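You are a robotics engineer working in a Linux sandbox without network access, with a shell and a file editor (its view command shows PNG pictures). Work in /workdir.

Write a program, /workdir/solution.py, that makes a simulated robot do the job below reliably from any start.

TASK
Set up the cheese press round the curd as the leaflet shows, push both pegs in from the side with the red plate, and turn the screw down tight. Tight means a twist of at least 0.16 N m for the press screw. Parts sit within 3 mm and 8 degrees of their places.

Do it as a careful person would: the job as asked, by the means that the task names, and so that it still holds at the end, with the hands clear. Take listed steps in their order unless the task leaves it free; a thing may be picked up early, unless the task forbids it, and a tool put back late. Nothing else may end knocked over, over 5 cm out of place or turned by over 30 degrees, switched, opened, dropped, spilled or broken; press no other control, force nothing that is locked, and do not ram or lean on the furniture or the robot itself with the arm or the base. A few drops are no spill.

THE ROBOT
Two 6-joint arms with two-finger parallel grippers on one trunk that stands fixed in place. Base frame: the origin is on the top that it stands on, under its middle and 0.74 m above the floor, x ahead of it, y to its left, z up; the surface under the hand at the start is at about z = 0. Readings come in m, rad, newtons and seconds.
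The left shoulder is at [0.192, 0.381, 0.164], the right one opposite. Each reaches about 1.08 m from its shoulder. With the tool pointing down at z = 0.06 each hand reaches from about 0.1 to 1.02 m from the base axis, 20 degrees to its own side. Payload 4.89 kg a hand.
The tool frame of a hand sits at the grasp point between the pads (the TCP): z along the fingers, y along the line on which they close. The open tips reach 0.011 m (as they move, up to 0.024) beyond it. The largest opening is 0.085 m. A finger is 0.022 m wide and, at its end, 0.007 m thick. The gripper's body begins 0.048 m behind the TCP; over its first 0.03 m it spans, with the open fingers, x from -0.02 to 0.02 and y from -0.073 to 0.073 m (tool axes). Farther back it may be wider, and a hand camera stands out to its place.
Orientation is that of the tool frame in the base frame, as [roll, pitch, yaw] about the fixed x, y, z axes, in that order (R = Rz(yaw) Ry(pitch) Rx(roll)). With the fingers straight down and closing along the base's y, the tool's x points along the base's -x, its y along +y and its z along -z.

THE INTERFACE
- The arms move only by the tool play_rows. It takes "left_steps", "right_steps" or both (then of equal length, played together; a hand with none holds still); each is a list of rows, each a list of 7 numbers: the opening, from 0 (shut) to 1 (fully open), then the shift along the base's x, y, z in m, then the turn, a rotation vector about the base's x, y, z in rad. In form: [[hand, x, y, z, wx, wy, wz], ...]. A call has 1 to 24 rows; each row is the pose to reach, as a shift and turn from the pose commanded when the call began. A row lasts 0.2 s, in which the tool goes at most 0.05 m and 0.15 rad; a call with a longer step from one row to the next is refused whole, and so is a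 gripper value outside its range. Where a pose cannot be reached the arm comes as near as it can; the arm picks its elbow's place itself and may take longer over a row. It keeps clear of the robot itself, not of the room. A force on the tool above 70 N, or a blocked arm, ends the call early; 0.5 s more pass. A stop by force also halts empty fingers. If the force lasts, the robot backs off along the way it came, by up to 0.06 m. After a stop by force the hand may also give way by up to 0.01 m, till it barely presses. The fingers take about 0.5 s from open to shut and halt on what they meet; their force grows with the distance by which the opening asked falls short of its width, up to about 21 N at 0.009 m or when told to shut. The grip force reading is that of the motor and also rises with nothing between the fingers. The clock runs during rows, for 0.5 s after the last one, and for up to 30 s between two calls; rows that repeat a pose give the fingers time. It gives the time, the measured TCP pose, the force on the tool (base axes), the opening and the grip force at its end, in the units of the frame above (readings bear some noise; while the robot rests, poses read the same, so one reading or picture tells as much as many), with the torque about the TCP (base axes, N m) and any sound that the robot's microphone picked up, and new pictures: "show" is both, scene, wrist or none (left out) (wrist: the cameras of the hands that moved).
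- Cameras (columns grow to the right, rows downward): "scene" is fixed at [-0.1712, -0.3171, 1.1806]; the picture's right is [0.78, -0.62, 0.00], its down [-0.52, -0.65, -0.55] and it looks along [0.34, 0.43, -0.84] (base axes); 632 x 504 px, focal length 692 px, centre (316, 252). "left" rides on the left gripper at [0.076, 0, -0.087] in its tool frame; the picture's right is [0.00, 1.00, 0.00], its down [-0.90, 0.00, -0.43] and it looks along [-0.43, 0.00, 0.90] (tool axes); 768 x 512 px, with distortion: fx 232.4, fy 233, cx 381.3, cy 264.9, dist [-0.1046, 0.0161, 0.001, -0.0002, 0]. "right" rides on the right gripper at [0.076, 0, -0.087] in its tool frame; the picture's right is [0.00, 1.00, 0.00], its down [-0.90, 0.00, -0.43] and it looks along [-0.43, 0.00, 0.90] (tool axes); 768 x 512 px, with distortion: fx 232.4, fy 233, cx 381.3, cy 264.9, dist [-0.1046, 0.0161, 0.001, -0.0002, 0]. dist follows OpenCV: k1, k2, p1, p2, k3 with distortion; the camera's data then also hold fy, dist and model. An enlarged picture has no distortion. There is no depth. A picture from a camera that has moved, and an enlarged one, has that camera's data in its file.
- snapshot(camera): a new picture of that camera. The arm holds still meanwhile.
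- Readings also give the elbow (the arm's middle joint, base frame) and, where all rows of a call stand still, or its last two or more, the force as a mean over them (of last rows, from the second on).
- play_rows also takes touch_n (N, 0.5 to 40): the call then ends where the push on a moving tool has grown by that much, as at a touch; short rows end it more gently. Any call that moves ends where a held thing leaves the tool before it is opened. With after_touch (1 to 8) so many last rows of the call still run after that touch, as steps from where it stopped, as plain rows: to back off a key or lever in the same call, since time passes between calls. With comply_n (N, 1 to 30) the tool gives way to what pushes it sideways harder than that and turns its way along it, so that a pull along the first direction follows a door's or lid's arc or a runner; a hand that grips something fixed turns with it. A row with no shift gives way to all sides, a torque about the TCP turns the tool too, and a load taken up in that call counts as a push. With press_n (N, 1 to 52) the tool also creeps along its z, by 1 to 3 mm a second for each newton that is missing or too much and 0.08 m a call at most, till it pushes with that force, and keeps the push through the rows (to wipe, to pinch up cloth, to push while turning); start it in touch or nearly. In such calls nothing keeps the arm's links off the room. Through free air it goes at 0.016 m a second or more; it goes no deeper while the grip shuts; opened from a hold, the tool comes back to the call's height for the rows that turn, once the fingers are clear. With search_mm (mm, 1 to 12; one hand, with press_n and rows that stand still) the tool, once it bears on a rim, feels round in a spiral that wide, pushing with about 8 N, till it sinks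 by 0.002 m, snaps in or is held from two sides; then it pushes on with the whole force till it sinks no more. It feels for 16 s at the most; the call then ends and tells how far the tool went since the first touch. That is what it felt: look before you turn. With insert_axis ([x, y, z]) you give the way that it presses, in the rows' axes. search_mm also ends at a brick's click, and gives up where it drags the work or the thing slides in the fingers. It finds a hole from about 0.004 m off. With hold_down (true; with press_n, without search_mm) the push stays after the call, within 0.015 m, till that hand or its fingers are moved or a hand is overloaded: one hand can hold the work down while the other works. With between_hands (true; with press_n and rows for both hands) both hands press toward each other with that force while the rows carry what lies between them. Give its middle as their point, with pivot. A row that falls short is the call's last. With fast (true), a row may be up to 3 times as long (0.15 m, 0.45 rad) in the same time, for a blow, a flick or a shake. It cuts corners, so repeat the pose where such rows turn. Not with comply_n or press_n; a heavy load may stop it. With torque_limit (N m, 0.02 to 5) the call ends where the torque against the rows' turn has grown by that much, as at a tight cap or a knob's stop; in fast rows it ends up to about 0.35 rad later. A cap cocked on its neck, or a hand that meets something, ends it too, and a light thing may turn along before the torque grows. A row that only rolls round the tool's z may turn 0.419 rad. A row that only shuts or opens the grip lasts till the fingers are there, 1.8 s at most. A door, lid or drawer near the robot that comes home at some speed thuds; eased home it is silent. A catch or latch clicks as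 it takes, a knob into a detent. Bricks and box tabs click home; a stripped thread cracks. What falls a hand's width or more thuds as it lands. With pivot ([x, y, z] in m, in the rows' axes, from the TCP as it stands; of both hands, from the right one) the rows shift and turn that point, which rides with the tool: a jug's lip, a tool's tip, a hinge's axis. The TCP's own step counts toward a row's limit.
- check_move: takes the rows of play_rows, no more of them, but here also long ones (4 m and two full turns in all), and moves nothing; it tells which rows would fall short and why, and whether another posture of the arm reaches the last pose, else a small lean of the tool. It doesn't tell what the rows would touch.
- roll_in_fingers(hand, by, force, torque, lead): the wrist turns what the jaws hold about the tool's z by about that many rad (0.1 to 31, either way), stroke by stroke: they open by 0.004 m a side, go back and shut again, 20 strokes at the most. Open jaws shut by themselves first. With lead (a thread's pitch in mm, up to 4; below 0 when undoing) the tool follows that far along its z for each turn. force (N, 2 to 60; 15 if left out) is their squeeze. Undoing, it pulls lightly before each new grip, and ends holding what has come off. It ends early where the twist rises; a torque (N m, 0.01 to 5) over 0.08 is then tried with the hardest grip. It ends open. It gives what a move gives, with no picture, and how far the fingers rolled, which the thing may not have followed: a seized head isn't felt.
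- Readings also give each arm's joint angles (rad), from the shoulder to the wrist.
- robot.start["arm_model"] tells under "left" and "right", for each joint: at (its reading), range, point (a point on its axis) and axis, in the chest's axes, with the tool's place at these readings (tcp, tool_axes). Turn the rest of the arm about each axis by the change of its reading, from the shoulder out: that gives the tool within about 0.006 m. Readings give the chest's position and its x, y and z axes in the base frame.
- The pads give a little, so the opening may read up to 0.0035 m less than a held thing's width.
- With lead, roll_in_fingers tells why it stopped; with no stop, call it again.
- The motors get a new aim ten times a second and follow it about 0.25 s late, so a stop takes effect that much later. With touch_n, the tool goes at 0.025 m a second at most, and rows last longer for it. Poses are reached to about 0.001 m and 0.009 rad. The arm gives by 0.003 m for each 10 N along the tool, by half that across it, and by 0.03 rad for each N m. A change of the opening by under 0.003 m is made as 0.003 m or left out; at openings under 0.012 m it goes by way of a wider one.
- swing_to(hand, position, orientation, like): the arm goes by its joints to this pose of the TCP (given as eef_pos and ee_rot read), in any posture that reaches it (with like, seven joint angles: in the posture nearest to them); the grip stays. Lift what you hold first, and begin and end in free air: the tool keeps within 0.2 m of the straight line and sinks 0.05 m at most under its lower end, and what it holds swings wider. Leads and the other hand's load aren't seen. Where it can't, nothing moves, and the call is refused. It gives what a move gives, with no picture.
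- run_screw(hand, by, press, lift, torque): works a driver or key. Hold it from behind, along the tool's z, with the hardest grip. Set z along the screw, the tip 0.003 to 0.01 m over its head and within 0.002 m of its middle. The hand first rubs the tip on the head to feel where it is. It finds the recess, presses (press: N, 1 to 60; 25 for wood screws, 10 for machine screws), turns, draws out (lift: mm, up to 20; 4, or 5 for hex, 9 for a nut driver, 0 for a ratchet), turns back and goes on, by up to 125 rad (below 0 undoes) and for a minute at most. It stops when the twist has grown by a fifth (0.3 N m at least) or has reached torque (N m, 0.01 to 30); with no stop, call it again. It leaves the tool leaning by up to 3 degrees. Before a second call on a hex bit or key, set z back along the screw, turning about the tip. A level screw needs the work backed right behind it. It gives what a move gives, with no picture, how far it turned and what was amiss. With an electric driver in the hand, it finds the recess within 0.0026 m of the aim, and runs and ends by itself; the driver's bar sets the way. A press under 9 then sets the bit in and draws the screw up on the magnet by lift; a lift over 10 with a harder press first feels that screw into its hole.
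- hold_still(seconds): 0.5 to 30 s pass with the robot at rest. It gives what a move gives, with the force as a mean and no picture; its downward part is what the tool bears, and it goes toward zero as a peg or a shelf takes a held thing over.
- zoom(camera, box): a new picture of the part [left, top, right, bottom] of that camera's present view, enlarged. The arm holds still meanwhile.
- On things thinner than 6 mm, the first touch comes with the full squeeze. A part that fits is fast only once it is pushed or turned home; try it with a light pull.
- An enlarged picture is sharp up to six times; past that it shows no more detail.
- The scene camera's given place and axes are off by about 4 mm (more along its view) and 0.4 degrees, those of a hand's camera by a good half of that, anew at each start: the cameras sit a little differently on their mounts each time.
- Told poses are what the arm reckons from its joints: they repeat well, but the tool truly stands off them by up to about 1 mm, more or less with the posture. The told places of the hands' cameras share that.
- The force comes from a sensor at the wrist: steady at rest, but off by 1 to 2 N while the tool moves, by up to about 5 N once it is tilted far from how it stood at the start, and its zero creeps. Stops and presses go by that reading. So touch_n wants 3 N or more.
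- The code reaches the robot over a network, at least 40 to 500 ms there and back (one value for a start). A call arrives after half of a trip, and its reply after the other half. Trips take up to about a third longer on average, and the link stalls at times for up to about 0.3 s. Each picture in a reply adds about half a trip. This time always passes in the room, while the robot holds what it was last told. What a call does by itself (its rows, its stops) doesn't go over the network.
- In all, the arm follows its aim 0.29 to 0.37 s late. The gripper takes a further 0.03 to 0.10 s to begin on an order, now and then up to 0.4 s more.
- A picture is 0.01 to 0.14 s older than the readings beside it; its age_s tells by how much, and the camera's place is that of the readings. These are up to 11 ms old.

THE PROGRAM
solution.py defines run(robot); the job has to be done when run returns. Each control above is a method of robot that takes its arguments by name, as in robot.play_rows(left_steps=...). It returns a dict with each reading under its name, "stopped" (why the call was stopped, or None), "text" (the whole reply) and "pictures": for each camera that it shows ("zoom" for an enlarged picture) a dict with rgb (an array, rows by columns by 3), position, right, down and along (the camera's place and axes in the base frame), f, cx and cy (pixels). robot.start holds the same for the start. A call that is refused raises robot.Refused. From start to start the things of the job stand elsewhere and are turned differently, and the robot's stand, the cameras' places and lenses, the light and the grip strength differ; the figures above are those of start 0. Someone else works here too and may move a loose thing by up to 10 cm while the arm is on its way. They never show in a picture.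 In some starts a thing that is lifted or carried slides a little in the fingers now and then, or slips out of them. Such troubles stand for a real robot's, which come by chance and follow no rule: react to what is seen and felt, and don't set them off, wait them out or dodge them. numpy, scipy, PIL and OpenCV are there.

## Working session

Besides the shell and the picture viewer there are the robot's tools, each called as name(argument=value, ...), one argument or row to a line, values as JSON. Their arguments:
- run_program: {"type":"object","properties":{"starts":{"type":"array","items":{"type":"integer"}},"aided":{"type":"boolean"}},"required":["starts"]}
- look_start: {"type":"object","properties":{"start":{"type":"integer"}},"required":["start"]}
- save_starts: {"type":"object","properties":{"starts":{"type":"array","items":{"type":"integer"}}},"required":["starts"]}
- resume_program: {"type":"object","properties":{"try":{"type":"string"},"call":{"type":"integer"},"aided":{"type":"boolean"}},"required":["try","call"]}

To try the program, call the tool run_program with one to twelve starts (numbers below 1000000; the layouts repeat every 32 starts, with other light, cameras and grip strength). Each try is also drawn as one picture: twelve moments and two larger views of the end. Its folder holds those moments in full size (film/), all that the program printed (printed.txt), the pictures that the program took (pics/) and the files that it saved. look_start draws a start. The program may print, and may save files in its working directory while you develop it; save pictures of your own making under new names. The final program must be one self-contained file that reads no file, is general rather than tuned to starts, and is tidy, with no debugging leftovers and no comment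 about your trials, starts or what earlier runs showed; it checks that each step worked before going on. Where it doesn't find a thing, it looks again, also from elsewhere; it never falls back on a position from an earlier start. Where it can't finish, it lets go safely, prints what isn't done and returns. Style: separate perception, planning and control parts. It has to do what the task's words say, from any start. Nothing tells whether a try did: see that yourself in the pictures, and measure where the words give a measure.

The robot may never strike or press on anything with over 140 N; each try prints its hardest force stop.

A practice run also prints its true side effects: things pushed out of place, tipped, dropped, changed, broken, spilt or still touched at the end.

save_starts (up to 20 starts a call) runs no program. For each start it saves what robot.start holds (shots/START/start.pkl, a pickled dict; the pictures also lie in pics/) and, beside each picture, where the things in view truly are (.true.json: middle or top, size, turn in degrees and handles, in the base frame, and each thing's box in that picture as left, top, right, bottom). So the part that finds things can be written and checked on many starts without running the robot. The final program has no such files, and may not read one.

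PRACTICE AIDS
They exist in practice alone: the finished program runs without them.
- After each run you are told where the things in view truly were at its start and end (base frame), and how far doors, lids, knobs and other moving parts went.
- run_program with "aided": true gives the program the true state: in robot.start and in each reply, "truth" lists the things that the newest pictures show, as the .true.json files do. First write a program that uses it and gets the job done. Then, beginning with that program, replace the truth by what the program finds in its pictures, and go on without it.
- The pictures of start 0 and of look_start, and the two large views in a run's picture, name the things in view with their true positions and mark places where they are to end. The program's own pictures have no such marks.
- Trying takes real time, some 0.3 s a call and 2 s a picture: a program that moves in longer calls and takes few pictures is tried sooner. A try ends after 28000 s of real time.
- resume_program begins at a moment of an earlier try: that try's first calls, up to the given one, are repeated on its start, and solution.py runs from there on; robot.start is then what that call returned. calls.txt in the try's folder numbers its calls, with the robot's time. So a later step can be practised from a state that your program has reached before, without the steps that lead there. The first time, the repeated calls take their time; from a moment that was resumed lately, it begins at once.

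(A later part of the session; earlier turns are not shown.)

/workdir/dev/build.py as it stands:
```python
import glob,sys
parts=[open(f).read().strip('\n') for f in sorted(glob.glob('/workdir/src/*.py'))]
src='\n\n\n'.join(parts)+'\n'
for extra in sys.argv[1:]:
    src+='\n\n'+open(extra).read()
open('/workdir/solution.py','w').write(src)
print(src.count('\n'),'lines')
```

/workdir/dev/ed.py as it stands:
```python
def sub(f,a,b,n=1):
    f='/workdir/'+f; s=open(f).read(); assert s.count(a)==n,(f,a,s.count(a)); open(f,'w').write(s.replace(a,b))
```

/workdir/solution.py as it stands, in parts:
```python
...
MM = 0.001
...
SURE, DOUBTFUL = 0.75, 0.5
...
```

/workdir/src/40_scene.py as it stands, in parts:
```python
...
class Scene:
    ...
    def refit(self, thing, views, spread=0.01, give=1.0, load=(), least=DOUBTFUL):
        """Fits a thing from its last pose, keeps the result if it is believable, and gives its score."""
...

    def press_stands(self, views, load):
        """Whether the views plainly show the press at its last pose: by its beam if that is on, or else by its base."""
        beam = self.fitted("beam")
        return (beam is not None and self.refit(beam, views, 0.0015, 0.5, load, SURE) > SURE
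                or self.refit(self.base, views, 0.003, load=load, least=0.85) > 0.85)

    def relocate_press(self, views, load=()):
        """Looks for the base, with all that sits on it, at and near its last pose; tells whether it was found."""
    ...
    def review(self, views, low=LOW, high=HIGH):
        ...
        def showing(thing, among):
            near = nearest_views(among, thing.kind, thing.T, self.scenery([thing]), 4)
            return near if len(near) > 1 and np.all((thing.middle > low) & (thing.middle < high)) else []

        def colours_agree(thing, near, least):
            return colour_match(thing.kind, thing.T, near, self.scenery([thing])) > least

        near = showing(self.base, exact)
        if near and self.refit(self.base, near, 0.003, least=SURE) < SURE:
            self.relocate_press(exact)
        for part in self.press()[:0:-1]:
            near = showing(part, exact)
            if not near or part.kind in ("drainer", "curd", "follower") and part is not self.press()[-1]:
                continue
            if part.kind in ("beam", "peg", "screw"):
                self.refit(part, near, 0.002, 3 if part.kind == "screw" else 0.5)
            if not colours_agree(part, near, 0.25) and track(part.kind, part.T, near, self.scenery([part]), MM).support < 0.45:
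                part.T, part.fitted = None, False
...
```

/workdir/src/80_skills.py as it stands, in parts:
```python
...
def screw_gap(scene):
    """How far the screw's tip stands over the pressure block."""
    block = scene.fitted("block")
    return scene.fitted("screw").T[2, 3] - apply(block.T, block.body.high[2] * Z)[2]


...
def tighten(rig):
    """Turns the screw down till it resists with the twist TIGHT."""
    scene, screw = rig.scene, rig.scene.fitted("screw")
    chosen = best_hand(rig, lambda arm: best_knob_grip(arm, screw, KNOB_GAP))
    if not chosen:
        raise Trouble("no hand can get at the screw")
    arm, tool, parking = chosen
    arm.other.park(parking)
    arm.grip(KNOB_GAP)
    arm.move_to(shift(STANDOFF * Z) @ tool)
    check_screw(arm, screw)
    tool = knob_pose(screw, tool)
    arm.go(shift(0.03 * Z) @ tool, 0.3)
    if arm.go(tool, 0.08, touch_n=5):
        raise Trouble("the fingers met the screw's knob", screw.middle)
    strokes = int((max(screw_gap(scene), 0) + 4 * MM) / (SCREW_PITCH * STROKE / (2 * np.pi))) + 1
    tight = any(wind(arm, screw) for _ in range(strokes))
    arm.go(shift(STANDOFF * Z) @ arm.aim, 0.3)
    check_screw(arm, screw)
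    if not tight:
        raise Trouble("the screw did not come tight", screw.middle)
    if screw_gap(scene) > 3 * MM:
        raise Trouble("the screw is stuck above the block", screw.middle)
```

```bash
cd /workdir && grep -an "screw gap" runs/03[567]_start*/log.txt | cut -c1-140; echo; tail -75 runs/037_start16/log.txt | cut -c1-150
```

```text
runs/035_start10/log.txt:235:[407 962s c149]   screw gap 9.6 e[-0.3 -0.5  1. ]
runs/035_start10/log.txt:258:[506 1263s c151]   screw gap -0.4 e[-0.5 -0.5  0.9]
runs/035_start15/log.txt:264:[428 943s c170]   screw gap 12.2 e[0.7 0.3 0.5]
runs/035_start15/log.txt:284:[524 1221s c172]   screw gap 1.7 e[ 0.6 -0.6  0.1]
runs/035_start17/log.txt:268:[460 923s c171]   screw gap 10.7 e[ 1.2 -0.9  1.5]
runs/035_start17/log.txt:289:[557 1172s c172]   screw gap 0.6 e[ 0.6 -1.1  1.3]
runs/035_start2/log.txt:270:[434 810s c155]   screw gap 12.6 e[ 0.5 -1.   1.5]
runs/035_start2/log.txt:289:[529 1062s c156]   screw gap 2.2 e[-0.6 -0.3  1.2]
runs/035_start2/log.txt:302:[552 1121s c166]   screw gap 2.0 e[-0.2 -0.4  1.2]
runs/035_start2/log.txt:310:[562 1136s c167]   screw gap 2.2 e[-0.2 -0.5  1.3]
runs/035_start4/log.txt:222:[378 713s c151]   screw gap 11.1 e[-0.3 -0.1  1.1]
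runs/035_start4/log.txt:244:[476 964s c153]   screw gap 0.7 e[ 0.3 -0.4  0.6]
runs/035_start4/log.txt:264:[507 1044s c165]   screw gap 0.7 e[-0.3 -0.6  1.1]
runs/035_start4/log.txt:272:[517 1060s c165]   screw gap 0.5 e[ 0.3 -1.   0.9]
runs/035_start9/log.txt:240:[397 817s c153]   screw gap 10.3 e[ 0.   0.1 -0. ]
runs/035_start9/log.txt:264:[496 1082s c155]   screw gap 1.1 e[-0.4 -0.6  0.8]
runs/035_start9/log.txt:277:[519 1144s c165]   screw gap 0.8 e[-0.4 -0.3  0.5]
runs/035_start9/log.txt:291:[535 1170s c166]   screw gap 0.9 e[-0.4 -0.1  0.6]
runs/036_start12/log.txt:252:[445 927s c247]   screw gap 12.4 e[1.5 0.7 1.5]
runs/036_start12/log.txt:275:[549 1181s c248]   screw gap 1.7 e[ 0.4 -0.8  0.9]
runs/036_start12/log.txt:288:[574 1255s c257]   screw gap 2.0 e[ 1.2 -0.1  1.4]
runs/036_start12/log.txt:299:[589 1276s c258]   screw gap 2.1 e[ 1.3 -0.   1.6]
runs/036_start12/log.txt:312:[614 1348s c268]   screw gap 2.5 e[1.3 0.3 1.6]
runs/036_start12/log.txt:319:[623 1361s c269]   screw gap 2.4 e[1.4 0.1 1.5]
runs/036_start13/log.txt:278:[483 1057s c293]   screw gap 10.4 e[1.4 0.6 0.1]
runs/036_start13/log.txt:299:[579 1313s c294]   screw gap 0.1 e[ 1.5  0.2 -0.2]
runs/036_start13/log.txt:313:[603 1376s c303]   screw gap 0.1 e[ 1.3  0.2 -0.1]
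runs/036_start13/log.txt:320:[612 1389s c304]   screw gap 0.3 e[1.4 0.2 0. ]
runs/036_start18/log.txt:342:[569 1238s c417]   screw gap 10.5 e[-0.2 -0.6  1.2]
runs/036_start18/log.txt:373:[671 1502s c419]   screw gap 0.4 e[-1.1 -1.1  1.1]
runs/036_start18/log.txt:393:[703 1588s c427]   screw gap 0.3 e[-0.7 -0.7  1.1]
runs/036_start18/log.txt:405:[717 1610s c428]   screw gap 0.4 e[-0.9 -0.9  1.2]
runs/036_start18/log.txt:418:[741 1672s c435]   screw gap 1.1 e[-0.6 -0.8  1.4]
runs/036_start18/log.txt:431:[756 1695s c436]   screw gap 1.1 e[-0.8 -0.6  1.4]
runs/036_start19/log.txt:245:[420 878s c203]   screw gap 10.7 e[ 0.8 -0.1  0.9]
runs/036_start19/log.txt:266:[517 1140s c205]   screw gap 0.6 e[ 0.3 -0.9  0.8]
runs/036_start5/log.txt:325:[515 1211s c431]   screw gap 9.5 e[0.6 0.6 0.1]
runs/036_start5/log.txt:344:[609 1455s c433]   screw gap -1.3 e[-0.1  0.1 -0.7]
runs/036_start6/log.txt:312:[556 1233s c297]   screw gap 10.3 e[ 0.6 -0.9  0.6]
runs/036_start6/log.txt:334:[654 1494s c298]   screw gap 0.4 e[-0.4 -0.3  0.7]
runs/037_start16/log.txt:65:[489 1077s c95]   screw gap 14.6 e[0.4 0.9 2.1]
runs/037_start16/log.txt:131:[586 1337s c98]   screw gap 4.3 e[0.2 0.3 1.8]
runs/037_start16/log.txt:149:[609 1411s c121]   screw gap 2.2 e[0.6 0.7 1.7]
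runs/037_start16/log.txt:157:[618 1426s c123]   screw gap 2.6 e[0.4 1.1 2.2]

[529 1188s c96]     wind q2.41 m0.08 gap 45.2
[530 1194s c96]     wind q0.01 m0.09 gap 45.2
[532 1202s c96]     wind q-2.70 m0.09 gap 45.2
[536 1216s c96]     grip gap 44.7 f31.0
[537 1217s c96]     wind q2.50 m0.09 gap 44.7
[538 1218s c96]     wind q2.48 m0.08 gap 44.7
[539 1220s c96]     wind q2.44 m0.09 gap 44.7
[540 1221s c96]     wind q2.41 m0.10 gap 44.7
[543 1236s c96]     wind q-2.70 m0.08 gap 44.7
[547 1249s c96]     grip gap 45.2 f30.6
[548 1251s c96]     wind q2.50 m0.10 gap 45.2
[549 1252s c96]     wind q2.47 m0.10 gap 45.2
[550 1254s c96]     wind q2.44 m0.09 gap 45.2
[551 1255s c96]     wind q2.40 m0.08 gap 45.2
[552 1260s c96]     wind q0.01 m0.09 gap 45.2
[554 1268s c96]     wind q-2.70 m0.08 gap 44.7
[558 1282s c96]     grip gap 44.7 f31.3
[559 1283s c96]     wind q2.50 m0.09 gap 44.7
[560 1284s c96]     wind q2.47 m0.08 gap 44.7
[561 1286s c96]     wind q2.44 m0.09 gap 44.7
[562 1287s c96]     wind q2.41 m0.10 gap 44.7
[563 1293s c96]     wind q0.01 m0.09 gap 44.7
[564 1299s c96]     wind q-2.39 m0.09 gap 44.7
[565 1300s c96]     wind q-2.70 m0.10 gap 44.7
[569 1314s c96]     grip gap 45.2 f30.5
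[570 1316s c96]     wind q2.50 m0.09 gap 45.2
[571 1317s c96]     wind q2.47 m0.09 gap 45.2
[572 1318s c96]     wind q2.44 m0.09 gap 45.2
[573 1320s c96]     wind q2.41 m0.09 gap 45.2
[574 1320s c96]   STOP play_rows stopped in row 8 (left hand): the torque grew by the amount asked; the commanded pose is now the measured one
[574 1322s c96]     wind q1.85 m-0.11 gap 45.2
[575 1323s c96]     wind q1.83 m0.08 gap 45.2
[576 1325s c96]     wind q1.80 m0.23 gap 45.2
[577 1326s c96]     wind q1.77 m0.23 gap 45.2
[578 1327s c96]     wind q1.74 m0.24 gap 45.2
[579 1329s c96]     wind q1.71 m0.27 gap 45.2
[580 1330s c96]     wind q1.69 m0.30 gap 45.2
[581 1332s c96]     wind q1.66 m0.31 gap 45.2
[582 1333s c96]     wind q1.63 m0.34 gap 45.2
[586 1337s c96]     refit beam 0.90 v2 d[ 0.1 -0.9  0.5] r6 e[0.4 0.8 0.4]
[586 1337s c98]     refit screw 0.85 v2 d[-0.1 -0.4  0.2] r17 e[0.2 0.3 1.8]
[586 1337s c98]   screw gap 4.3 e[0.2 0.3 1.8]
[586 1337s c98] TROUBLE the screw is stuck above the block
[586 1337s c98] -- look_again [0.338 0.013 0.175]
[597 1368s c100]     refit base 0.64 v4 d[0. 0. 0.] r0 e[-1.   2.2 -1.5]
[597 1368s c110]     relocate_press True
[597 1368s c113]     refit screw 0.57 v4 d[-1.4  0.3 -4.7] r16 e[ 0.3  1.2 -0.9]
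[597 1368s c118]     refit leaflet 0.63 v2 d[0.7 0.  1.5] r4 
[597 1368s c118]     refit holder 0.62 v3 d[0.2 1.6 0.2] r1 
[597 1368s c118] -- push_home 
[598 1390s c118]     grip gap 0.0 f25.5
[601 1398s c119]     go touch 4 -> False off[ 0.1  0.  -0.4] F[-0.9 -0.4  0.4] gap 0.0
[605 1406s c119]     refit post 0.80 v1 d[-0.3 -0.5 -0. ] r1 e[-0.1  1.4  1.4]
[605 1406s c119]     refit beam 0.88 v1 d[-0.6 -0.2  0. ] r5 e[0.2 1.5 0.5]
[605 1406s c119]     refit peg 0.93 v1 d[-0.3 -0.1  0. ] r13 e[-0.1  1.7  0.4]
[605 1406s c119]   peg gap 0.1
[605 1406s c119] -- tighten 
[609 1411s c120]     refit beam 0.92 v2 d[ 0.3 -0.3  0.1] r1 e[0.5 1.3 0.6]
[609 1411s c121]     refit screw 0.83 v2 d[ 0.3 -0.5  2.6] r13 e[0.6 0.7 1.7]
[609 1411s c121]   screw gap 2.2 e[0.6 0.7 1.7]
[611 1418s c121]     go touch 5 -> False off[ 0.2 -0.1 -0.4] F[ 0.2 -0.7  0.4] gap 66.4
[612 1419s c121]     wind q2.53 m0.12 gap 48.4
[612 1419s c121]     grip gap 48.4 f30.9
[613 1421s c121]     wind q2.50 m0.31 gap 48.4
[614 1422s c121]     wind q2.48 m0.35 gap 48.4
[618 1426s c122]     refit beam 0.94 v2 d[-0.2 -0.5  0.2] r4 e[0.3 1.7 0.7]
[618 1426s c123]     refit screw 0.83 v2 d[-0.2 -0.6  0.4] r36 e[0.4 1.1 2.2]
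[618 1426s c123]   screw gap 2.6 e[0.4 1.1 2.2]
[618 1426s c123] -- look_again [0.338 0.014 0.17 ]
[629 1456s c124]     refit base 0.64 v4 d[0. 0. 0.] r0 e[0.4 2.8 0.6]
[629 1456s c132]     relocate_press True
[629 1456s c134]     refit screw 0.52 v4 d[-0.7  1.2 -2.3] r14 e[-0.2  2.  -0.4]
[629 1456s c138]     refit leaflet 0.59 v2 d[-0.3  0.7 -0.7] r3 
[629 1456s c138]     refit holder 0.62 v3 d[-0.5  0.1  0.4] r4 
[630 1476s c139] END
```

```bash
cd /workdir && cat src/56_transfers.py src/54_grasps.py
```

```text
# ======================================================================================
# Planning: which hand takes which part, and how
# ======================================================================================

STANDOFF, LIFT, HOVER = 0.075, 0.06, 0.02
STROKE = 5 * np.pi / 3

# The cost put on going on from a state that is a step forward, though no single transfer leads from it into the press.
UNPLANNED = 15.0

Transfer = namedtuple("Transfer", "cost arm thing grasp tool place parking")


def slide(poses, directions, distances):
    """For each pose, the poses shifted along its direction by the distances."""
    moved = np.repeat(poses[:, None], len(distances), 1)
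    moved[..., :3, 3] += np.asarray(distances)[:, None] * np.reshape(directions, (-1, 1, 3))
    return moved


def best_tool(arm, tools, checks, leeway=0.0):
    """The cost and index of the best of the tool poses; each check is a mover and the lines it must pass."""
    room = np.where(tools[:, 2, 2] < 0.1, 1.0, -1.0)
    for mover, lines, credit in checks:
        live = room >= 0
        if live.any():
            found = mover.room_on(lines[live], leeway)
            room[live] = np.minimum(room[live], np.where(found < 0, found, found + credit))
    q = arm.kinematics.solve(tools)
    strain = (0.03 * np.abs(q[:, 5]) + 2 * np.maximum(np.abs(q[:, 5]) - 2.6, 0) + np.maximum(0.7 - q[:, 2], 0)
              + 0.5 * np.minimum(np.abs(q[:, 5] - arm.joints[5]), 0.3))
    crowding = 1.5 * (1 - np.clip(room / 0.012, 0, 1)) ** 2 + (1.5 + len(arm.missed)) * np.maximum(1 - room / SCANT, 0)
    strain += sum(2.5 * (np.linalg.norm((tools - missed) * [0.1, 0.1, 0.1, 1], axis=(1, 2)) < 0.015) for missed in arm.missed)
    cost = np.where(room < 0, np.inf, crowding + strain + 0.8 * (1 + tools[:, 2, 2]) + 0.5 * np.abs(tools[:, 2, 1]))
    return cost.min(), int(np.argmin(cost))


def grasp_frame(thing):
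    """A thing's pose, less the roll of a round thing that lies on its side."""
    T = thing.T
    return frame(T[:3, 3], T[:3, 2], Z) if thing.kind not in FOLDS and abs(T[2, 2]) < 0.9 else T


def best_pick(arm, thing, grasp):
    """The cost of the best way for an arm to take a thing with a grasp, and the tool's pose for it."""
    tools = grasp_frame(thing) @ symmetries(thing.kind) @ grasp.T
    tools = tools[(tools[:, 2, 2] < -0.35) & (np.abs(tools[:, 2, 1]) < 0.4)]
    if not len(tools):
        return np.inf, None
    cost, best = best_tool(arm, tools, [
        (arm.mover(grasp.gap, None, [thing]), slide(tools, -tools[:, :3, 2], np.linspace(0, STANDOFF, 7)), 0),
        (arm.mover(grasp.width, None, [thing]), tools[:, None], 0),
        (arm.mover(grasp.width, Load(thing, inverse(grasp.T))), slide(tools, Z, np.linspace(LIFT, 0.025, 4)), 0.004)])
    return cost, tools[best]


def released_gap(kind, width):
    return min(width + 2 * FITS[kind].play * MM, FULL_GAP)


def best_place(arm, load, width, place):
    """The cost of the best way to bring a load to its place, and the place with the part turned to suit.

    A load that is already in the hand never sits quite as planned, and so gets some leeway."""
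    turns = symmetries(load.thing.kind)
    tools = place.T @ turns @ inverse(load.T)
    opened = arm.mover(released_gap(load.thing.kind, width), None, [load.thing])
    cost, best = best_tool(arm, tools, [
        (opened, slide(tools, -tools[:, :3, 2], np.linspace(0, STANDOFF, 6)), 0),
        (arm.mover(width, None, [load.thing]), slide(tools, -place.way, np.linspace(0, place.entry, 5)), 0),
        (arm.mover(width, load), slide(tools, -place.way, [place.entry + HOVER]), 0.004)], 2.5 * MM * (load is arm.load))
    return cost, place._replace(T=place.T @ turns[best])


def plan_transfer(arms, things, places, failed=()):
    """The best way of taking one of the things to one of the places, or None; `failed` ones cost more."""
    best = None
    for grasp in grasps_for(things[0].kind):
        if best and grasp.cost > best.cost - 0.6:
            break
        for arm, thing in itertools.product(arms, things):
            cost, tool = best_pick(arm, thing, grasp)
            cost += grasp.cost + sum(0.4 + 0.8 * (t.grasp.T is grasp.T) + 0.8 * np.allclose(t.parking, arm.other.planned_parking)
                                     for t in failed if t.arm is arm and t.thing is thing)
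            for place in places:
                if cost < (best.cost if best else np.inf):
                    far = distance(tool, place.T) + np.linalg.norm(place.T[:2, 3] - arm.kinematics.base[:2])
                    total = cost + 0.3 * far + best_place(arm, Load(thing, inverse(grasp.T)), grasp.width, place)[0]
                    if total < (best.cost if best else np.inf):
                        best = Transfer(total, arm, thing, grasp, tool, place, arm.other.planned_parking)
    return best


@contextmanager
def imagined(thing, T):
    """Within this, a thing is taken to be somewhere else, or nowhere."""
    true, thing.T = thing.T, T
    try:
        yield
    finally:
        thing.T = true


def uprightness(thing):
    return abs(thing.T[2, 2]) if thing.kind in REVERSIBLE else thing.T[2, 2]


def can_pick(arms, thing):
    return any(np.isfinite(best_pick(arm, thing, grasp)[0]) for grasp in grasps_for(thing.kind) for arm in arms)


def plan_staging(arms, scene, thing, sequel, failed):
    """A transfer of a thing to a spot on the table, or None. Its cost includes `sequel()`, that of going on from there."""
    if can_pick(arms, thing):
        for spot in table_places(scene, thing, (thing.middle + scene.base.middle) / 2):
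            transfer = plan_transfer(arms, [thing], [spot], failed)
            if transfer:
                with imagined(thing, spot.T):
                    cost = transfer.cost + sequel()
                if np.isfinite(cost):
                    return transfer._replace(cost=cost)
    return None


def plan_step(rig, kind, failed):
    """The next transfer towards fitting a part of this kind: into the press, to a handier spot, or of what is in its way."""
    scene, arms = rig.scene, rig.ready_arms
    loose = scene.loose()
    things, places = [part for part in loose if part.kind == kind], open_places(scene, kind)

    def direct():
        return plan_transfer(arms, things, places, failed)

    def direct_cost():
        transfer = direct()
        return transfer.cost if transfer else np.inf

    def staged():
        def restaged(thing):
            righted = uprightness(thing) + 0.25
            return plan_staging(arms, scene, thing, lambda: min(direct_cost(), UNPLANNED if uprightness(thing) > righted else np.inf),
                                failed)

        return next(filter(None, map(restaged, things)), None)

    def cleared():
        def outlook():
            return min(direct_cost(), UNPLANNED) if any(can_pick(arms, thing) for thing in things) else np.inf

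        def gap_to(blocker):
            return min(np.linalg.norm(blocker.middle - thing.middle) for thing in things + [scene.base])

        as_it_is = outlook()
        for blocker in sorted((part for part in loose if part not in things), key=gap_to)[:5]:
            with imagined(blocker, None):
                blocks = outlook() < as_it_is - 2
            transfer = blocks and plan_staging(arms, scene, blocker, outlook, failed)
            if transfer:
                return transfer
        return None

    options = []
    for extra, least, plan in ((0.0, 1.0, direct), (1.5, 3.0, staged), (2.5, 5.0, cleared)):
        for further, pans in ((0.0, Arm.PARKING), (2.5, Arm.PARKING_FAR_OUT)):
            if things and all(cost > extra + further + least for cost, _ in options):
                with rig.arms_parked(pans):
                    transfer = plan()
                options += [(transfer.cost + extra + further, transfer)] if transfer else []
    return min(options, key=lambda option: option[0])[1] if options else None


def best_hand(rig, plan):
    """The arm for which `plan(arm)`, a cost and a tool pose, comes out best, with that pose and the other arm's parking."""
    for pans in (Arm.PARKING, Arm.PARKING_FAR_OUT):
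        with rig.arms_parked(pans):
            options = [(*plan(arm), arm, arm.other.planned_parking) for arm in rig.ready_arms]
        cost, tool, arm, parking = min(options, key=lambda option: option[0] + 0.5 * distance(option[1], option[2].tool))
        if np.isfinite(cost):
            return arm, tool, parking
    return None


def best_push(arm, peg, way):
    """The cost of the best pose in which the shut finger tips meet the head of a peg that is home, and that pose."""
    head = apply(place_of(arm.rig.scene, "peg", peg.side).T, PEG_LENGTH * Z) - 2 * MM * Z
    tools = []
    for tilt, side in itertools.product(np.radians([15, 35, 0, 55]), (1, -1)):
        R = frame((0, 0, 0), np.sin(tilt) * way - np.cos(tilt) * Z, -side * way)
        tools.append(shift(head - apply(R, [-side * 0.011, 0, finger_reach(0)])) @ R)
    tools, mover = np.array(tools), arm.mover(0, None, [peg])
    behind = shift(-(FITS["peg"].slack + 6) * MM * way) @ tools
    cost, best = best_tool(arm, tools, [(mover, slide(tools, -way, np.linspace(0, 0.03, 4)), 0),
                                                   (mover, slide(behind, -tools[:, :3, 2], np.linspace(0, STANDOFF, 5)), 0)])
    return cost, tools[best]


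def knob_pose(screw, orientation):
    """The tool's pose, turned as given, in which the pads lie beside the screw's knob."""
    return pose(orientation[:3, :3], apply(screw.T, (SCREW_KNOB + 0.009) * Z))


def best_knob_grip(arm, screw, gap):
    """The cost of turning the screw's knob from above with this arm, and the tool's pose at the start of a stroke."""
    tools = knob_pose(screw, TOOL_DOWN) @ symmetries("screw")
    roll = np.nan_to_num(arm.kinematics.solve(tools)[:, 5] * arm.kinematics.mirror[1], nan=np.pi)
    room = arm.mover(gap, None, [screw]).room_on(slide(tools, Z, np.linspace(-0.01, STANDOFF, 6)))
    free = np.sum((room >= 0) & (np.abs(roll) < STROKE / 2 + 0.14)) > 20
    return 0.0 if free else np.inf, tools[np.argmin(np.abs(roll + STROKE / 2))]
# ======================================================================================
# Planning: grasps
# ======================================================================================

Grasp = namedtuple("Grasp", "T width gap cost")
Grasp.__doc__ = "The tool's pose in the part's frame, the width held, the gap on the way in, and a penalty."


def pinch(tip, approach, closing, width, cost):
    """Grasps with the finger tips at a point, with more or less play; lengths in millimetres."""
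    T = frame(MM * np.asarray(tip, float) - finger_reach(width * MM) * approach, approach, np.cross(closing, approach))
    gaps = {min((width + 2 * play) * MM, FULL_GAP): extra for play, extra in ((2, 1.5), (3.5, 0.5), (9, 0.0))}
    return [Grasp(T, width * MM, gap, cost + extra) for gap, extra in gaps.items()]


def leaning(lowest, depth, width, tilts, closing=Y, up=Z, offset=0.0, cost=0.0):
    """Grasps across the line along `up`, leaning from it by the given degrees; the pads stay above `lowest`.

    A positive lean brings the camera's side of the hand down."""
    across, found = np.cross(closing, up), []
    for tilt in np.radians(tilts):
        approach = np.sin(tilt) * across - np.cos(tilt) * up
        tip = (offset + depth * np.sin(tilt)) * across + (lowest + 11 * abs(np.sin(tilt))) * up
        found += pinch(tip, approach, closing, width, cost + abs(tilt))
    return found


def through(height, depth, width, tilts, cost):
    """Grasps across a round part, at any lean from its axis, whose pads are centred on the axis at a height."""
    approaches = [np.sin(tilt) * X - np.cos(tilt) * Z for tilt in np.radians(tilts)]
    return [grasp for approach in approaches for grasp in pinch(height * Z + depth * approach, approach, Y, width, cost)]


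def both_ways(grasps):
    return grasps + [grasp._replace(T=grasp.T @ turn(Z, np.pi)) for grasp in grasps]


def grasp_catalogue(kind):
    slight, wide = (0, -20, 20), (0, -20, 20, -45, 45, -65, 65)
    if kind == "dish":
        wall = unit([0, 7.6, 22])
        return both_ways([grasp for t in np.radians([0, -15, 15, -30, 30]) for grasp in pinch(
            np.array([0, 52.4, 11.5]) + 11 * abs(np.sin(t)) * wall, np.sin(t) * X - np.cos(t) * wall, np.cross(wall, X), 4.7, abs(t))])
    if kind == "drainer":
        return leaning(10, 4, 75.5, (0,)) + leaning(8.5, 4, 75.5, (-7, 7), cost=0.2) + leaning(7, 5, 75.5, (-15, 15, -30, 30), cost=0.6)
    if kind == "post":
        return [grasp for closing, tenon, shank in ((Y, 20, 30), (X, 18, 28)) for grasp in
                leaning(153, 18, tenon, slight + (-40, 40), closing)
                + leaning(104, 9, shank, (-45, 45, -60, 60, -80, 80), closing, cost=0.3)
                + leaning(76, 9, shank, (-60, 60, -80, 80), closing, cost=0.6)]
    if kind == "beam":
        return [grasp for lowest, offset in itertools.product((4, 13), (0, -35, 35)) for grasp in
                leaning(lowest, 8, 36, slight + (-40, 40), offset=offset, cost=abs(offset) / 70 + (lowest - 4) / 20)
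                ] + leaning(24.3, 0, 28, (0,), cost=3.0) + both_ways(
                    [grasp for offset in (-40, 40) for grasp in pinch([offset, 1, 11.75], -Y, Z, 23.5, 3.0)])
    if kind == "peg":
        heads = [grasp for tilt, offset in ((0, 57), (-20, 55.5), (-40, 52), (20, 57), (40, 55)) for grasp in
                 leaning(-5, 5, 15.6, (tilt,), X, Y, offset)]
        heads += [g._replace(T=tipped(roll, Z) @ g.T) for roll in (-7.5, 7.5) for tilt, offset in ((0, 57), (-30, 50.5))
                  for g in leaning(-3.8, 5, 15.6, (tilt,), X, Y, offset, cost=0.8)] + leaning(-2.4, 5, 15.6, (0,), X, Y, 55, cost=2.5)
        heads += [grasp for offset in (30, 19) for grasp in leaning(-2.5, 3, 7.6, (0, -25, 25, -45, 45), X, Y, offset, cost=2.0)]
        level = rests_of(kind)[1][:3, :3]
        ends = both_ways([g._replace(T=shift(PEG_LENGTH / 2 * Z) @ g.T) for offset in (0, -6.5, 6.5) for g in leaning(
            -5.2, 0, PEG_LENGTH / MM, (0,), level[1], level[2], offset, 3.0 + abs(offset) / 10)])
        return [g._replace(T=g.T @ turn(Z, np.pi)) for g in heads] + [g._replace(cost=g.cost + 0.8) for g in heads] + ends
    if kind == "screw":
        knobs = [grasp for tilt, cost in ((0, 0), (45, 0), (30, 0.3), (60, 0.2), (75, 0.4), (-75, 0.8))
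                 for grasp in through(80, 8, 51.8, (tilt,), cost)]
        return knobs + both_ways(through(46.5, 7, 11.8, (90,), 1.0) + through(33, 5, 11.8, (90,), 1.4)
                                 + through(43, 4, 11.8, (120, 135), 1.8) + pinch([-12, 0, 79.6], X, Z, 17, 2.0))
    if kind == "curd":
        return [grasp for tilt in (0, -6, 6, -12, 12, -30) for grasp in leaning(15.5, 4, 56, (tilt,), cost=abs(tilt) / 10)
                ] + through(19, 8, 56, (-45, 45), 3.0)
    if kind == "hoop":
        return leaning(24, 12, 66.8, wide)
    if kind == "follower":
        return leaning(13, 8, 22, wide) + both_ways(through(5, 9, 58.8, (85, 100, 160), 2.5))
    return leaning(5, 8, 39.6, wide) + through(11, 5, 39.6, (-135, 135), 2.0)


@lru_cache(None)
def grasps_for(kind):
    """The grasps in which nothing of the hand but its fingers touches the part, the plainest first."""
    def fits(grasp):
        spheres = hand_spheres(round(grasp.width / MM))
        spheres = spheres[spheres[:, 4] > 2 * MM]
        return (BODIES[kind].depth(apply(grasp.T, spheres[:, :3])) > spheres[:, 3] + 1.5 * MM).all()

    return sorted(filter(fits, grasp_catalogue(kind)), key=lambda grasp: grasp.cost)
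```

```bash
cd /workdir && cat src/34_finder.py | sed -n 1,280p
```

```text
# ======================================================================================
# Perception: finding things on the table
# ======================================================================================

Sighting = namedtuple("Sighting", "kind T score support", defaults=(0.0, 0.0))

# A sighting with a score over SURE needs no second thought; one under DOUBTFUL is not believed.
SURE, DOUBTFUL = 0.75, 0.5


def silhouette(view, sighting, grow=2):
    """A mask of the pixels that a thing covers, grown a little."""
    mask = np.zeros(view.size[::-1], np.float32)
    for solid in BODIES[sighting.kind].solids:
        pixels = view.project(apply(sighting.T, solid.hull))
        pixels = np.round(pixels[pixels[:, 0] > -1e4]).astype(np.int32)
        if solid.colour and len(pixels):
            cv2.fillConvexPoly(mask, cv2.convexHull(pixels), 1)
    return cv2.dilate(mask, np.ones((2 * grow + 1, 2 * grow + 1)))


def unexplained(view, known):
    """A mask of the pixels that show neither the robot nor a known thing in its own colours."""
    mask = view.unscreened.copy()
    for sighting in known:
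        covered = silhouette(view, sighting) > 0
        colours = {solid.colour for solid in BODIES[sighting.kind].solids if solid.colour}
        mask[covered] *= 0 if "paper" in colours else 1 - np.max([likeness(view.tints[covered], c) for c in colours], 0)
    return mask


class Layers:
    """Level slices of the space over a part of the table, coloured as the unmasked parts of views show them."""

    def __init__(self, views, masks, low, high, cell=3 * MM):
        self.views, self.masks, self.low, self.cell = views, masks, np.asarray(low, float), cell
        self.shape = tuple(np.round((high - self.low) / cell).astype(int))
        self.forget()

    def forget(self):
        """Drops the coloured slices made so far, which take much memory."""
        self.pictures, self.sheets = {None: self.masks}, {}

    def summed(self, pictures, z):
        """One picture for each view, laid on the level z and added up."""
        cells = np.array([[0, self.cell, self.low[0]], [self.cell, 0, self.low[1]], [0, 0, z], [0, 0, 1]])
        return sum(cv2.warpPerspective(picture, view.lens @ inverse(view.pose)[:3] @ cells, self.shape[::-1],
                                       flags=cv2.INTER_LINEAR | cv2.WARP_INVERSE_MAP)
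                   for view, picture in zip(self.views, pictures))

    def sheet(self, colour, level):
        """For each cell of a level: the share of the views that show this colour there (None: their number)."""
        if colour not in self.pictures:
            self.pictures[colour] = [mask * likeness(view.tints, colour) for view, mask in zip(self.views, self.masks)]
        if (colour, level) not in self.sheets:
            total = self.summed(self.pictures[colour], level * self.cell)
            self.sheets[colour, level] = (total / (self.sheet(None, level) + 0.2) if colour else total).astype(np.float16)
        return self.sheets[colour, level]

    @cached_property
    def table(self):
        """A mask of the cells well within the table: the floor beyond its edges has the colour of the kit's wood."""
        bare = np.argwhere(ndimage.binary_opening(self.sheet("table", 0) > 0.5, np.ones((4, 4))))
        mask = np.zeros(self.shape, np.uint8)
        if len(bare):
            cv2.fillConvexPoly(mask, cv2.convexHull(bare[:, ::-1].astype(np.int32)), 1)
        return ndimage.binary_erosion(mask, iterations=round(0.015 / self.cell), border_value=1)

    def match(self, template, cells, yaw):
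        """How well a template fits with its middle over each of the cells."""
        points, colours, weights = template
        steps = np.round(apply(turn(Z, yaw), points) / self.cell).astype(int)
        score = np.zeros(len(cells[0]), np.float32)
        for (i, j, level), colour, weight in zip(steps, colours, weights):
            flat = (cells[0] + i) * self.shape[1] + cells[1] + j
            score += np.float32(weight) * self.sheet(colour, level).take(flat, mode="clip")
        return score


def template_of(kind, rest):
    """Points that should show the thing's colours (weights over 0) and points beside it that should not."""
    points, normals, colours = (a[skin_of(kind)[2].astype(bool)] for a in skin_of(kind))
    reach = np.clip(BODIES[kind].radius / 8, 6 * MM, 0.02)
    points, normals = apply(rest, points), normals @ rest[:3, :3].T
    inside, beside = points - MM * normals, points + reach * unit(normals * [1, 1, 0])
    clear = cKDTree(points[:, :2]).query(beside[:, :2])[0] > 0.7 * reach
    groups = [(inside, np.flatnonzero(normals[:, 2] > -0.45), 1.0), (beside, np.flatnonzero(clear), -0.7)]
    rng = np.random.default_rng(0)
    groups = [(p, rng.permutation(chosen)[:60], weight) for p, chosen, weight in groups]
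    return (np.vstack([p[chosen] for p, chosen, _ in groups]), np.concatenate([colours[chosen] for _, chosen, _ in groups]),
            np.concatenate([np.full(len(chosen), weight / max(len(chosen), 1)) for _, chosen, weight in groups]))


def candidates(layers, kind, rest, count):
    """Rough sightings: the poses of this way of resting that go best with the colours."""
    body, template = BODIES[kind], template_of(kind, rest)
    points, colours, weights = template
    k = np.argmin(np.hypot(points[:, 0], points[:, 1]) + (weights < 0) + (colours != Counter(colours).most_common(1)[0][0]))
    spread_by = int(np.hypot(*points[k, :2]) / layers.cell) + 1
    likely = ndimage.maximum_filter(layers.sheet(colours[k], round(points[k, 2] / layers.cell)) > 0.4, 2 * spread_by + 3)
    stride = max(1, int(body.radius / 0.06))
    cells = tuple(stride * c for c in np.nonzero((likely & layers.table)[::stride, ::stride]))
    if not len(cells[0]):
        return []
    upright = abs(rest[2, 2]) > 0.99
    span = 2 * np.pi / (FOLDS.get(kind, np.inf) if upright else 1)
    width = np.hypot(points[:, 0], points[:, 1]).max()
    yaws = np.linspace(0, span, max(1, int(span * width / (2.2 * stride * layers.cell))), endpoint=False)
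    scores = np.array([layers.match(template, cells, yaw) for yaw in yaws])
    places = np.column_stack(cells) * layers.cell + layers.low
    found = []
    while len(found) < count and scores.max() > 0.3:
        a, c = np.unravel_index(np.argmax(scores), scores.shape)
        found.append(Sighting(kind, shift(*places[c], 0) @ turn(Z, yaws[a]) @ rest, scores[a, c]))
        alike = np.abs(wrap(yaws - yaws[a])) < (4 if upright and kind != "rest" else 2.2)
        scores[np.ix_(alike, np.linalg.norm(places - places[c], axis=1) < 0.7 * width + 0.01)] = 0
    return found


def resting_guess(kind, T, spread=0.01, give=1.0):
    """A guess that a thing is about here and rests as it does now; `give` loosens its height and lean."""
    if not leans(kind, T):
        T = levelled(kind, T)
    if abs(lowest_point(kind, T)) < 3 * MM:
        T = shift(-lowest_point(kind, T) * Z) @ T
    body, axis = BODIES[kind], T[:3, 2]
    middle = apply(T, body.middle)
    if abs(axis[2]) > 0.9:
        spin = 1e-4 if kind not in FOLDS and kind != "screw" else 0.2
        lean = 1e-5 if kind == "base" else 0.004 * give
        return Guess(body, T, [spread, spread, 0.7 * MM * give, lean, lean, spin], shift(*middle[:2], lowest_point(kind, T)))
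    roll = 0.3 if kind == "screw" else 0.004 * give
    return Guess(body, T, [0.7 * MM * give, spread, spread, 0.2, 0.008 * give, roll], frame(middle, axis, Z))


def nearest_views(views, kind, T, scenery, count=5):
    """The views that show a thing best."""
    points = apply(T, skin_of(kind)[0][::len(skin_of(kind)[0]) // 12])

    def merit(view):
        pixels = view.project(points)
        shown = view.shows(pixels, 5) & (np.linalg.norm(points - view.eye, axis=1) < 0.8)
        shown[shown] = view.unscreened[tuple(pixels[shown].astype(int).T[::-1])] > 0
        shown[shown] = ~hidden(points[shown], view.eye, scenery)
        return shown.mean() ** 2 * view.lens[0, 0] / np.linalg.norm(view.eye - points.mean(0)) * (shown.mean() > 0.3)

    merits = np.array([merit(view) for view in views])
    return [views[i] for i in np.argsort(-merits)[:count] if merits[i] > 0]


def judge(kind, guess, views, scenery, spans):
    """Fits a guess to the views; the score tells how well the thing's edges and colours then agree."""
    if not views:
        return Sighting(kind, guess.T)
    fit_edges([guess], views, scenery, spans)
    return Sighting(kind, guess.T, guess.support * colour_match(kind, guess.T, views, scenery) ** 0.5, guess.support)


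def settle(kind, T, views, scenery, spread=0.01, give=1.0):
    """Fits a resting thing to the views, from a pose that is off by about `spread`."""
    spans = (7 * MM, 3 * MM, 1.5 * MM) if spread > 5 * MM else (2 * spread + MM, 2 * MM, MM)
    return judge(kind, resting_guess(kind, T, spread, give), views, scenery, spans)


def best_of(sightings):
    return max(sightings, key=lambda sighting: sighting.score)


def unless_bettered(sighting, others, margin=0.02):
    """A sighting, or the best of the others if that is clearly better."""
    return best_of([sighting] + [other for other in others if other.score > sighting.score + margin])


def track(kind, T, views, scenery, spread, give=1.0):
    """Fits a resting thing that most likely is still where it was."""
    stayed = judge(kind, resting_guess(kind, T, spread, give), views, scenery, (1.5 * MM, MM))
    return unless_bettered(stayed, [settle(kind, T, views, scenery, spread, give)])


def fit_held(kind, T, tool, gap, views, scenery):
    """Fits a part that was held at the pose T; it may since have slid or swung between the fingers."""
    pads = tool @ shift(0, 0, 0.01)
    doubt = np.array([2 * MM, 0.5 * MM, MM, 0.008, 0.04, 0.02])
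    squeeze = tool @ np.diag([1, max((gap + PAD_GIVE) / CURD_WIDTH, 0.8) if kind == "curd" else 1, 1, 1]) @ inverse(tool)

    def fit(start, loose=1.0, spans=(4 * MM, 2 * MM, MM)):
        sighting = judge(kind, Guess(BODIES[kind], squeeze @ start, loose * doubt, pads), views, scenery, spans)
        P = inverse(squeeze) @ sighting.T
        return sighting._replace(T=frame(P[:3, 3], P[:3, 2], P[:3, 0]))

    best = fit(T)
    if kind == "screw":
        best = best_of([best] + [fit(T @ tipped(degrees, Z)) for degrees in (15, 30, 45)])
    if best.score < SURE:
        slides = [shift(MM * np.array(v)) for v in ((0, 0, 0), (0, 0, 6), (0, 0, 13), (7, 0, 0), (-7, 0, 0))]
        swings = [turn(Y, angle) for angle in (0.07, -0.07, 0.16, -0.16, 0.3, -0.3)]
        other = best_of(fit(pads @ slip @ inverse(pads) @ T, 3.0, (7 * MM, 3 * MM)) for slip in slides + swings)
        best = unless_bettered(best, [fit(other.T)], 0.05)
    return best


def polish(sighting, views, scenery):
    """The best fit among a sighting and the poses that look much like it, propped-up ones included."""
    kind, best = sighting.kind, sighting
    views = nearest_views(views, kind, sighting.T, scenery)
    turns = {"post": (90, 45, 135) if sighting.T[2, 2] > 0.9 else (90,), "screw": (20, 40)}.get(kind, ())
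    for degrees in turns:
        T = sighting.T @ tipped(degrees, Z)
        best = best_of([best, settle(kind, T, views, scenery)])
    propped = settle(kind, best.T, views, scenery, give=12)
    if propped.score > best.score + 0.06 and lowest_point(kind, propped.T) > -3 * MM:
        best = propped
    return best


def red_plate_seen(T, views, scenery):
    """In how many views the base's red plate shows where this pose has it; a part of it counts in proportion."""
    plate = apply(T, list(itertools.product(np.linspace(-0.035, 0.035, 8), [-0.0686], [0.011, 0.018, 0.025])))
    red = 0.0
    for view in views:
        pixels = view.project(plate)
        shown = view.shows(pixels) & (unit(plate - view.eye) @ T[:3, 1] > 0.1)
        shown[shown] = ~hidden(plate[shown], view.eye, scenery + view.screens)
        columns, rows = np.round(pixels[shown]).astype(int).T
        red += likeness(view.tints[rows, columns], "red").sum() / len(plate)
    return red


def overlap(a, b):
    """How much two sighted things would stand in each other, from 0 to 1."""
    def share(p, q):
        points = apply(inverse(q.T) @ p.T, skin_of(p.kind)[0] - MM * skin_of(p.kind)[1])
        return np.mean(BODIES[q.kind].depth(points, MM) < 0)

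    return max(share(a, b), share(b, a))


def find_things(views, wanted, known, low, high, least, propped=False):
    """Looks for things of the wanted kinds within a rectangle, flat on the table or else propped up on the known ones."""
    missing, found, fitted = Counter(wanted), [], []
    layers = Layers(views, [unexplained(view, known) for view in views], low, high)
    scenery = [(BODIES[sighting.kind], sighting.T) for sighting in known]
    for kind, count in missing.items():
        rough = [sighting for rest in (perches_of(kind) if propped else rests_of(kind))
                 for sighting in candidates(layers, kind, rest, count + 1)]
        rough = (s for s in sorted(rough, key=lambda s: -s.score) if not any(overlap(s, other) > 0.3 for other in known))
        for _, T, *_ in itertools.islice(rough, 16):
            fitted.append(settle(kind, T, nearest_views(views, kind, T, scenery, 4), scenery, give=30 if propped else 1))
        layers.forget()
    for sighting in sorted(fitted, key=lambda sighting: -sighting.score):
        if missing[sighting.kind] and sighting.score > least - 0.2 and all(overlap(sighting, o) < 0.1 for o in known + found):
            sighting = polish(sighting, views, scenery + [(BODIES[other.kind], other.T) for other in found])
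            if sighting.score > least:
                found.append(sighting)
                missing[sighting.kind] -= 1
    return found


def map_table(views, known, low, high, cell):
    """Where the table ends on the left, and over each cell the height of whatever unknown thing stands there."""
    masks = [view.unscreened * np.maximum(likeness(view.tints, "table"),
                                          1 - np.max([silhouette(view, sighting, 3) for sighting in known], 0)) for view in views]
    layers = Layers(views, masks, low, high, cell)
    seen, bare = layers.sheet(None, 0) > 0.9, layers.sheet("table", 0) > 0.5
    edge = np.flatnonzero(bare.sum(0) > 0.3 * seen.sum(0) + 10).max()
    heights = np.zeros(layers.shape)
    for level in range(1, int(0.28 / cell)):
        count, table = layers.sheet(None, level).astype(float), layers.sheet("table", level)
        filled = table * (count + 0.2) < np.maximum(0.5, 0.12 * count)
        if level == 1:
            standing = ndimage.binary_opening(filled & (count > 1.5), np.ones((2, 2)))
            standing[:, edge - 2:] = standing[:int((-0.05 - low[0]) / cell)] = False
            near = ndimage.binary_dilation(standing, iterations=2)
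        standing &= filled
        heights[standing | (near & filled & (count > 2.5) & (level * cell < 0.09))] = (level + 0.5) * cell
    return low[1] + edge * cell, heights + 0.005 * (heights > 0)
```

```bash
cd /workdir && python - <<'EOF'
exec(open('/workdir/dev/ed.py').read())
sub('src/80_skills.py', "    if screw_gap(scene) > 3 * MM:", "    if screw_gap(scene) > 6 * MM:")
sub('src/40_scene.py', "    def press_stands(self, views, load):", "    def press_stands(self, views, load=()):")
sub('src/40_scene.py', "        if near and self.refit(self.base, near, 0.003, least=SURE) < SURE:\n            self.relocate_press(exact)",
 "        if near and not self.press_stands(near):\n            self.relocate_press(exact)")
EOF
python dev/build.py dev/spy.py && python -c "import ast;ast.parse(open('/workdir/solution.py').read())"; df -h /workdir | tail -1; du -sh runs
```

```text
3033 lines
/dev/vda        252G  6.4G   75G   8% /
4.7G	runs
```

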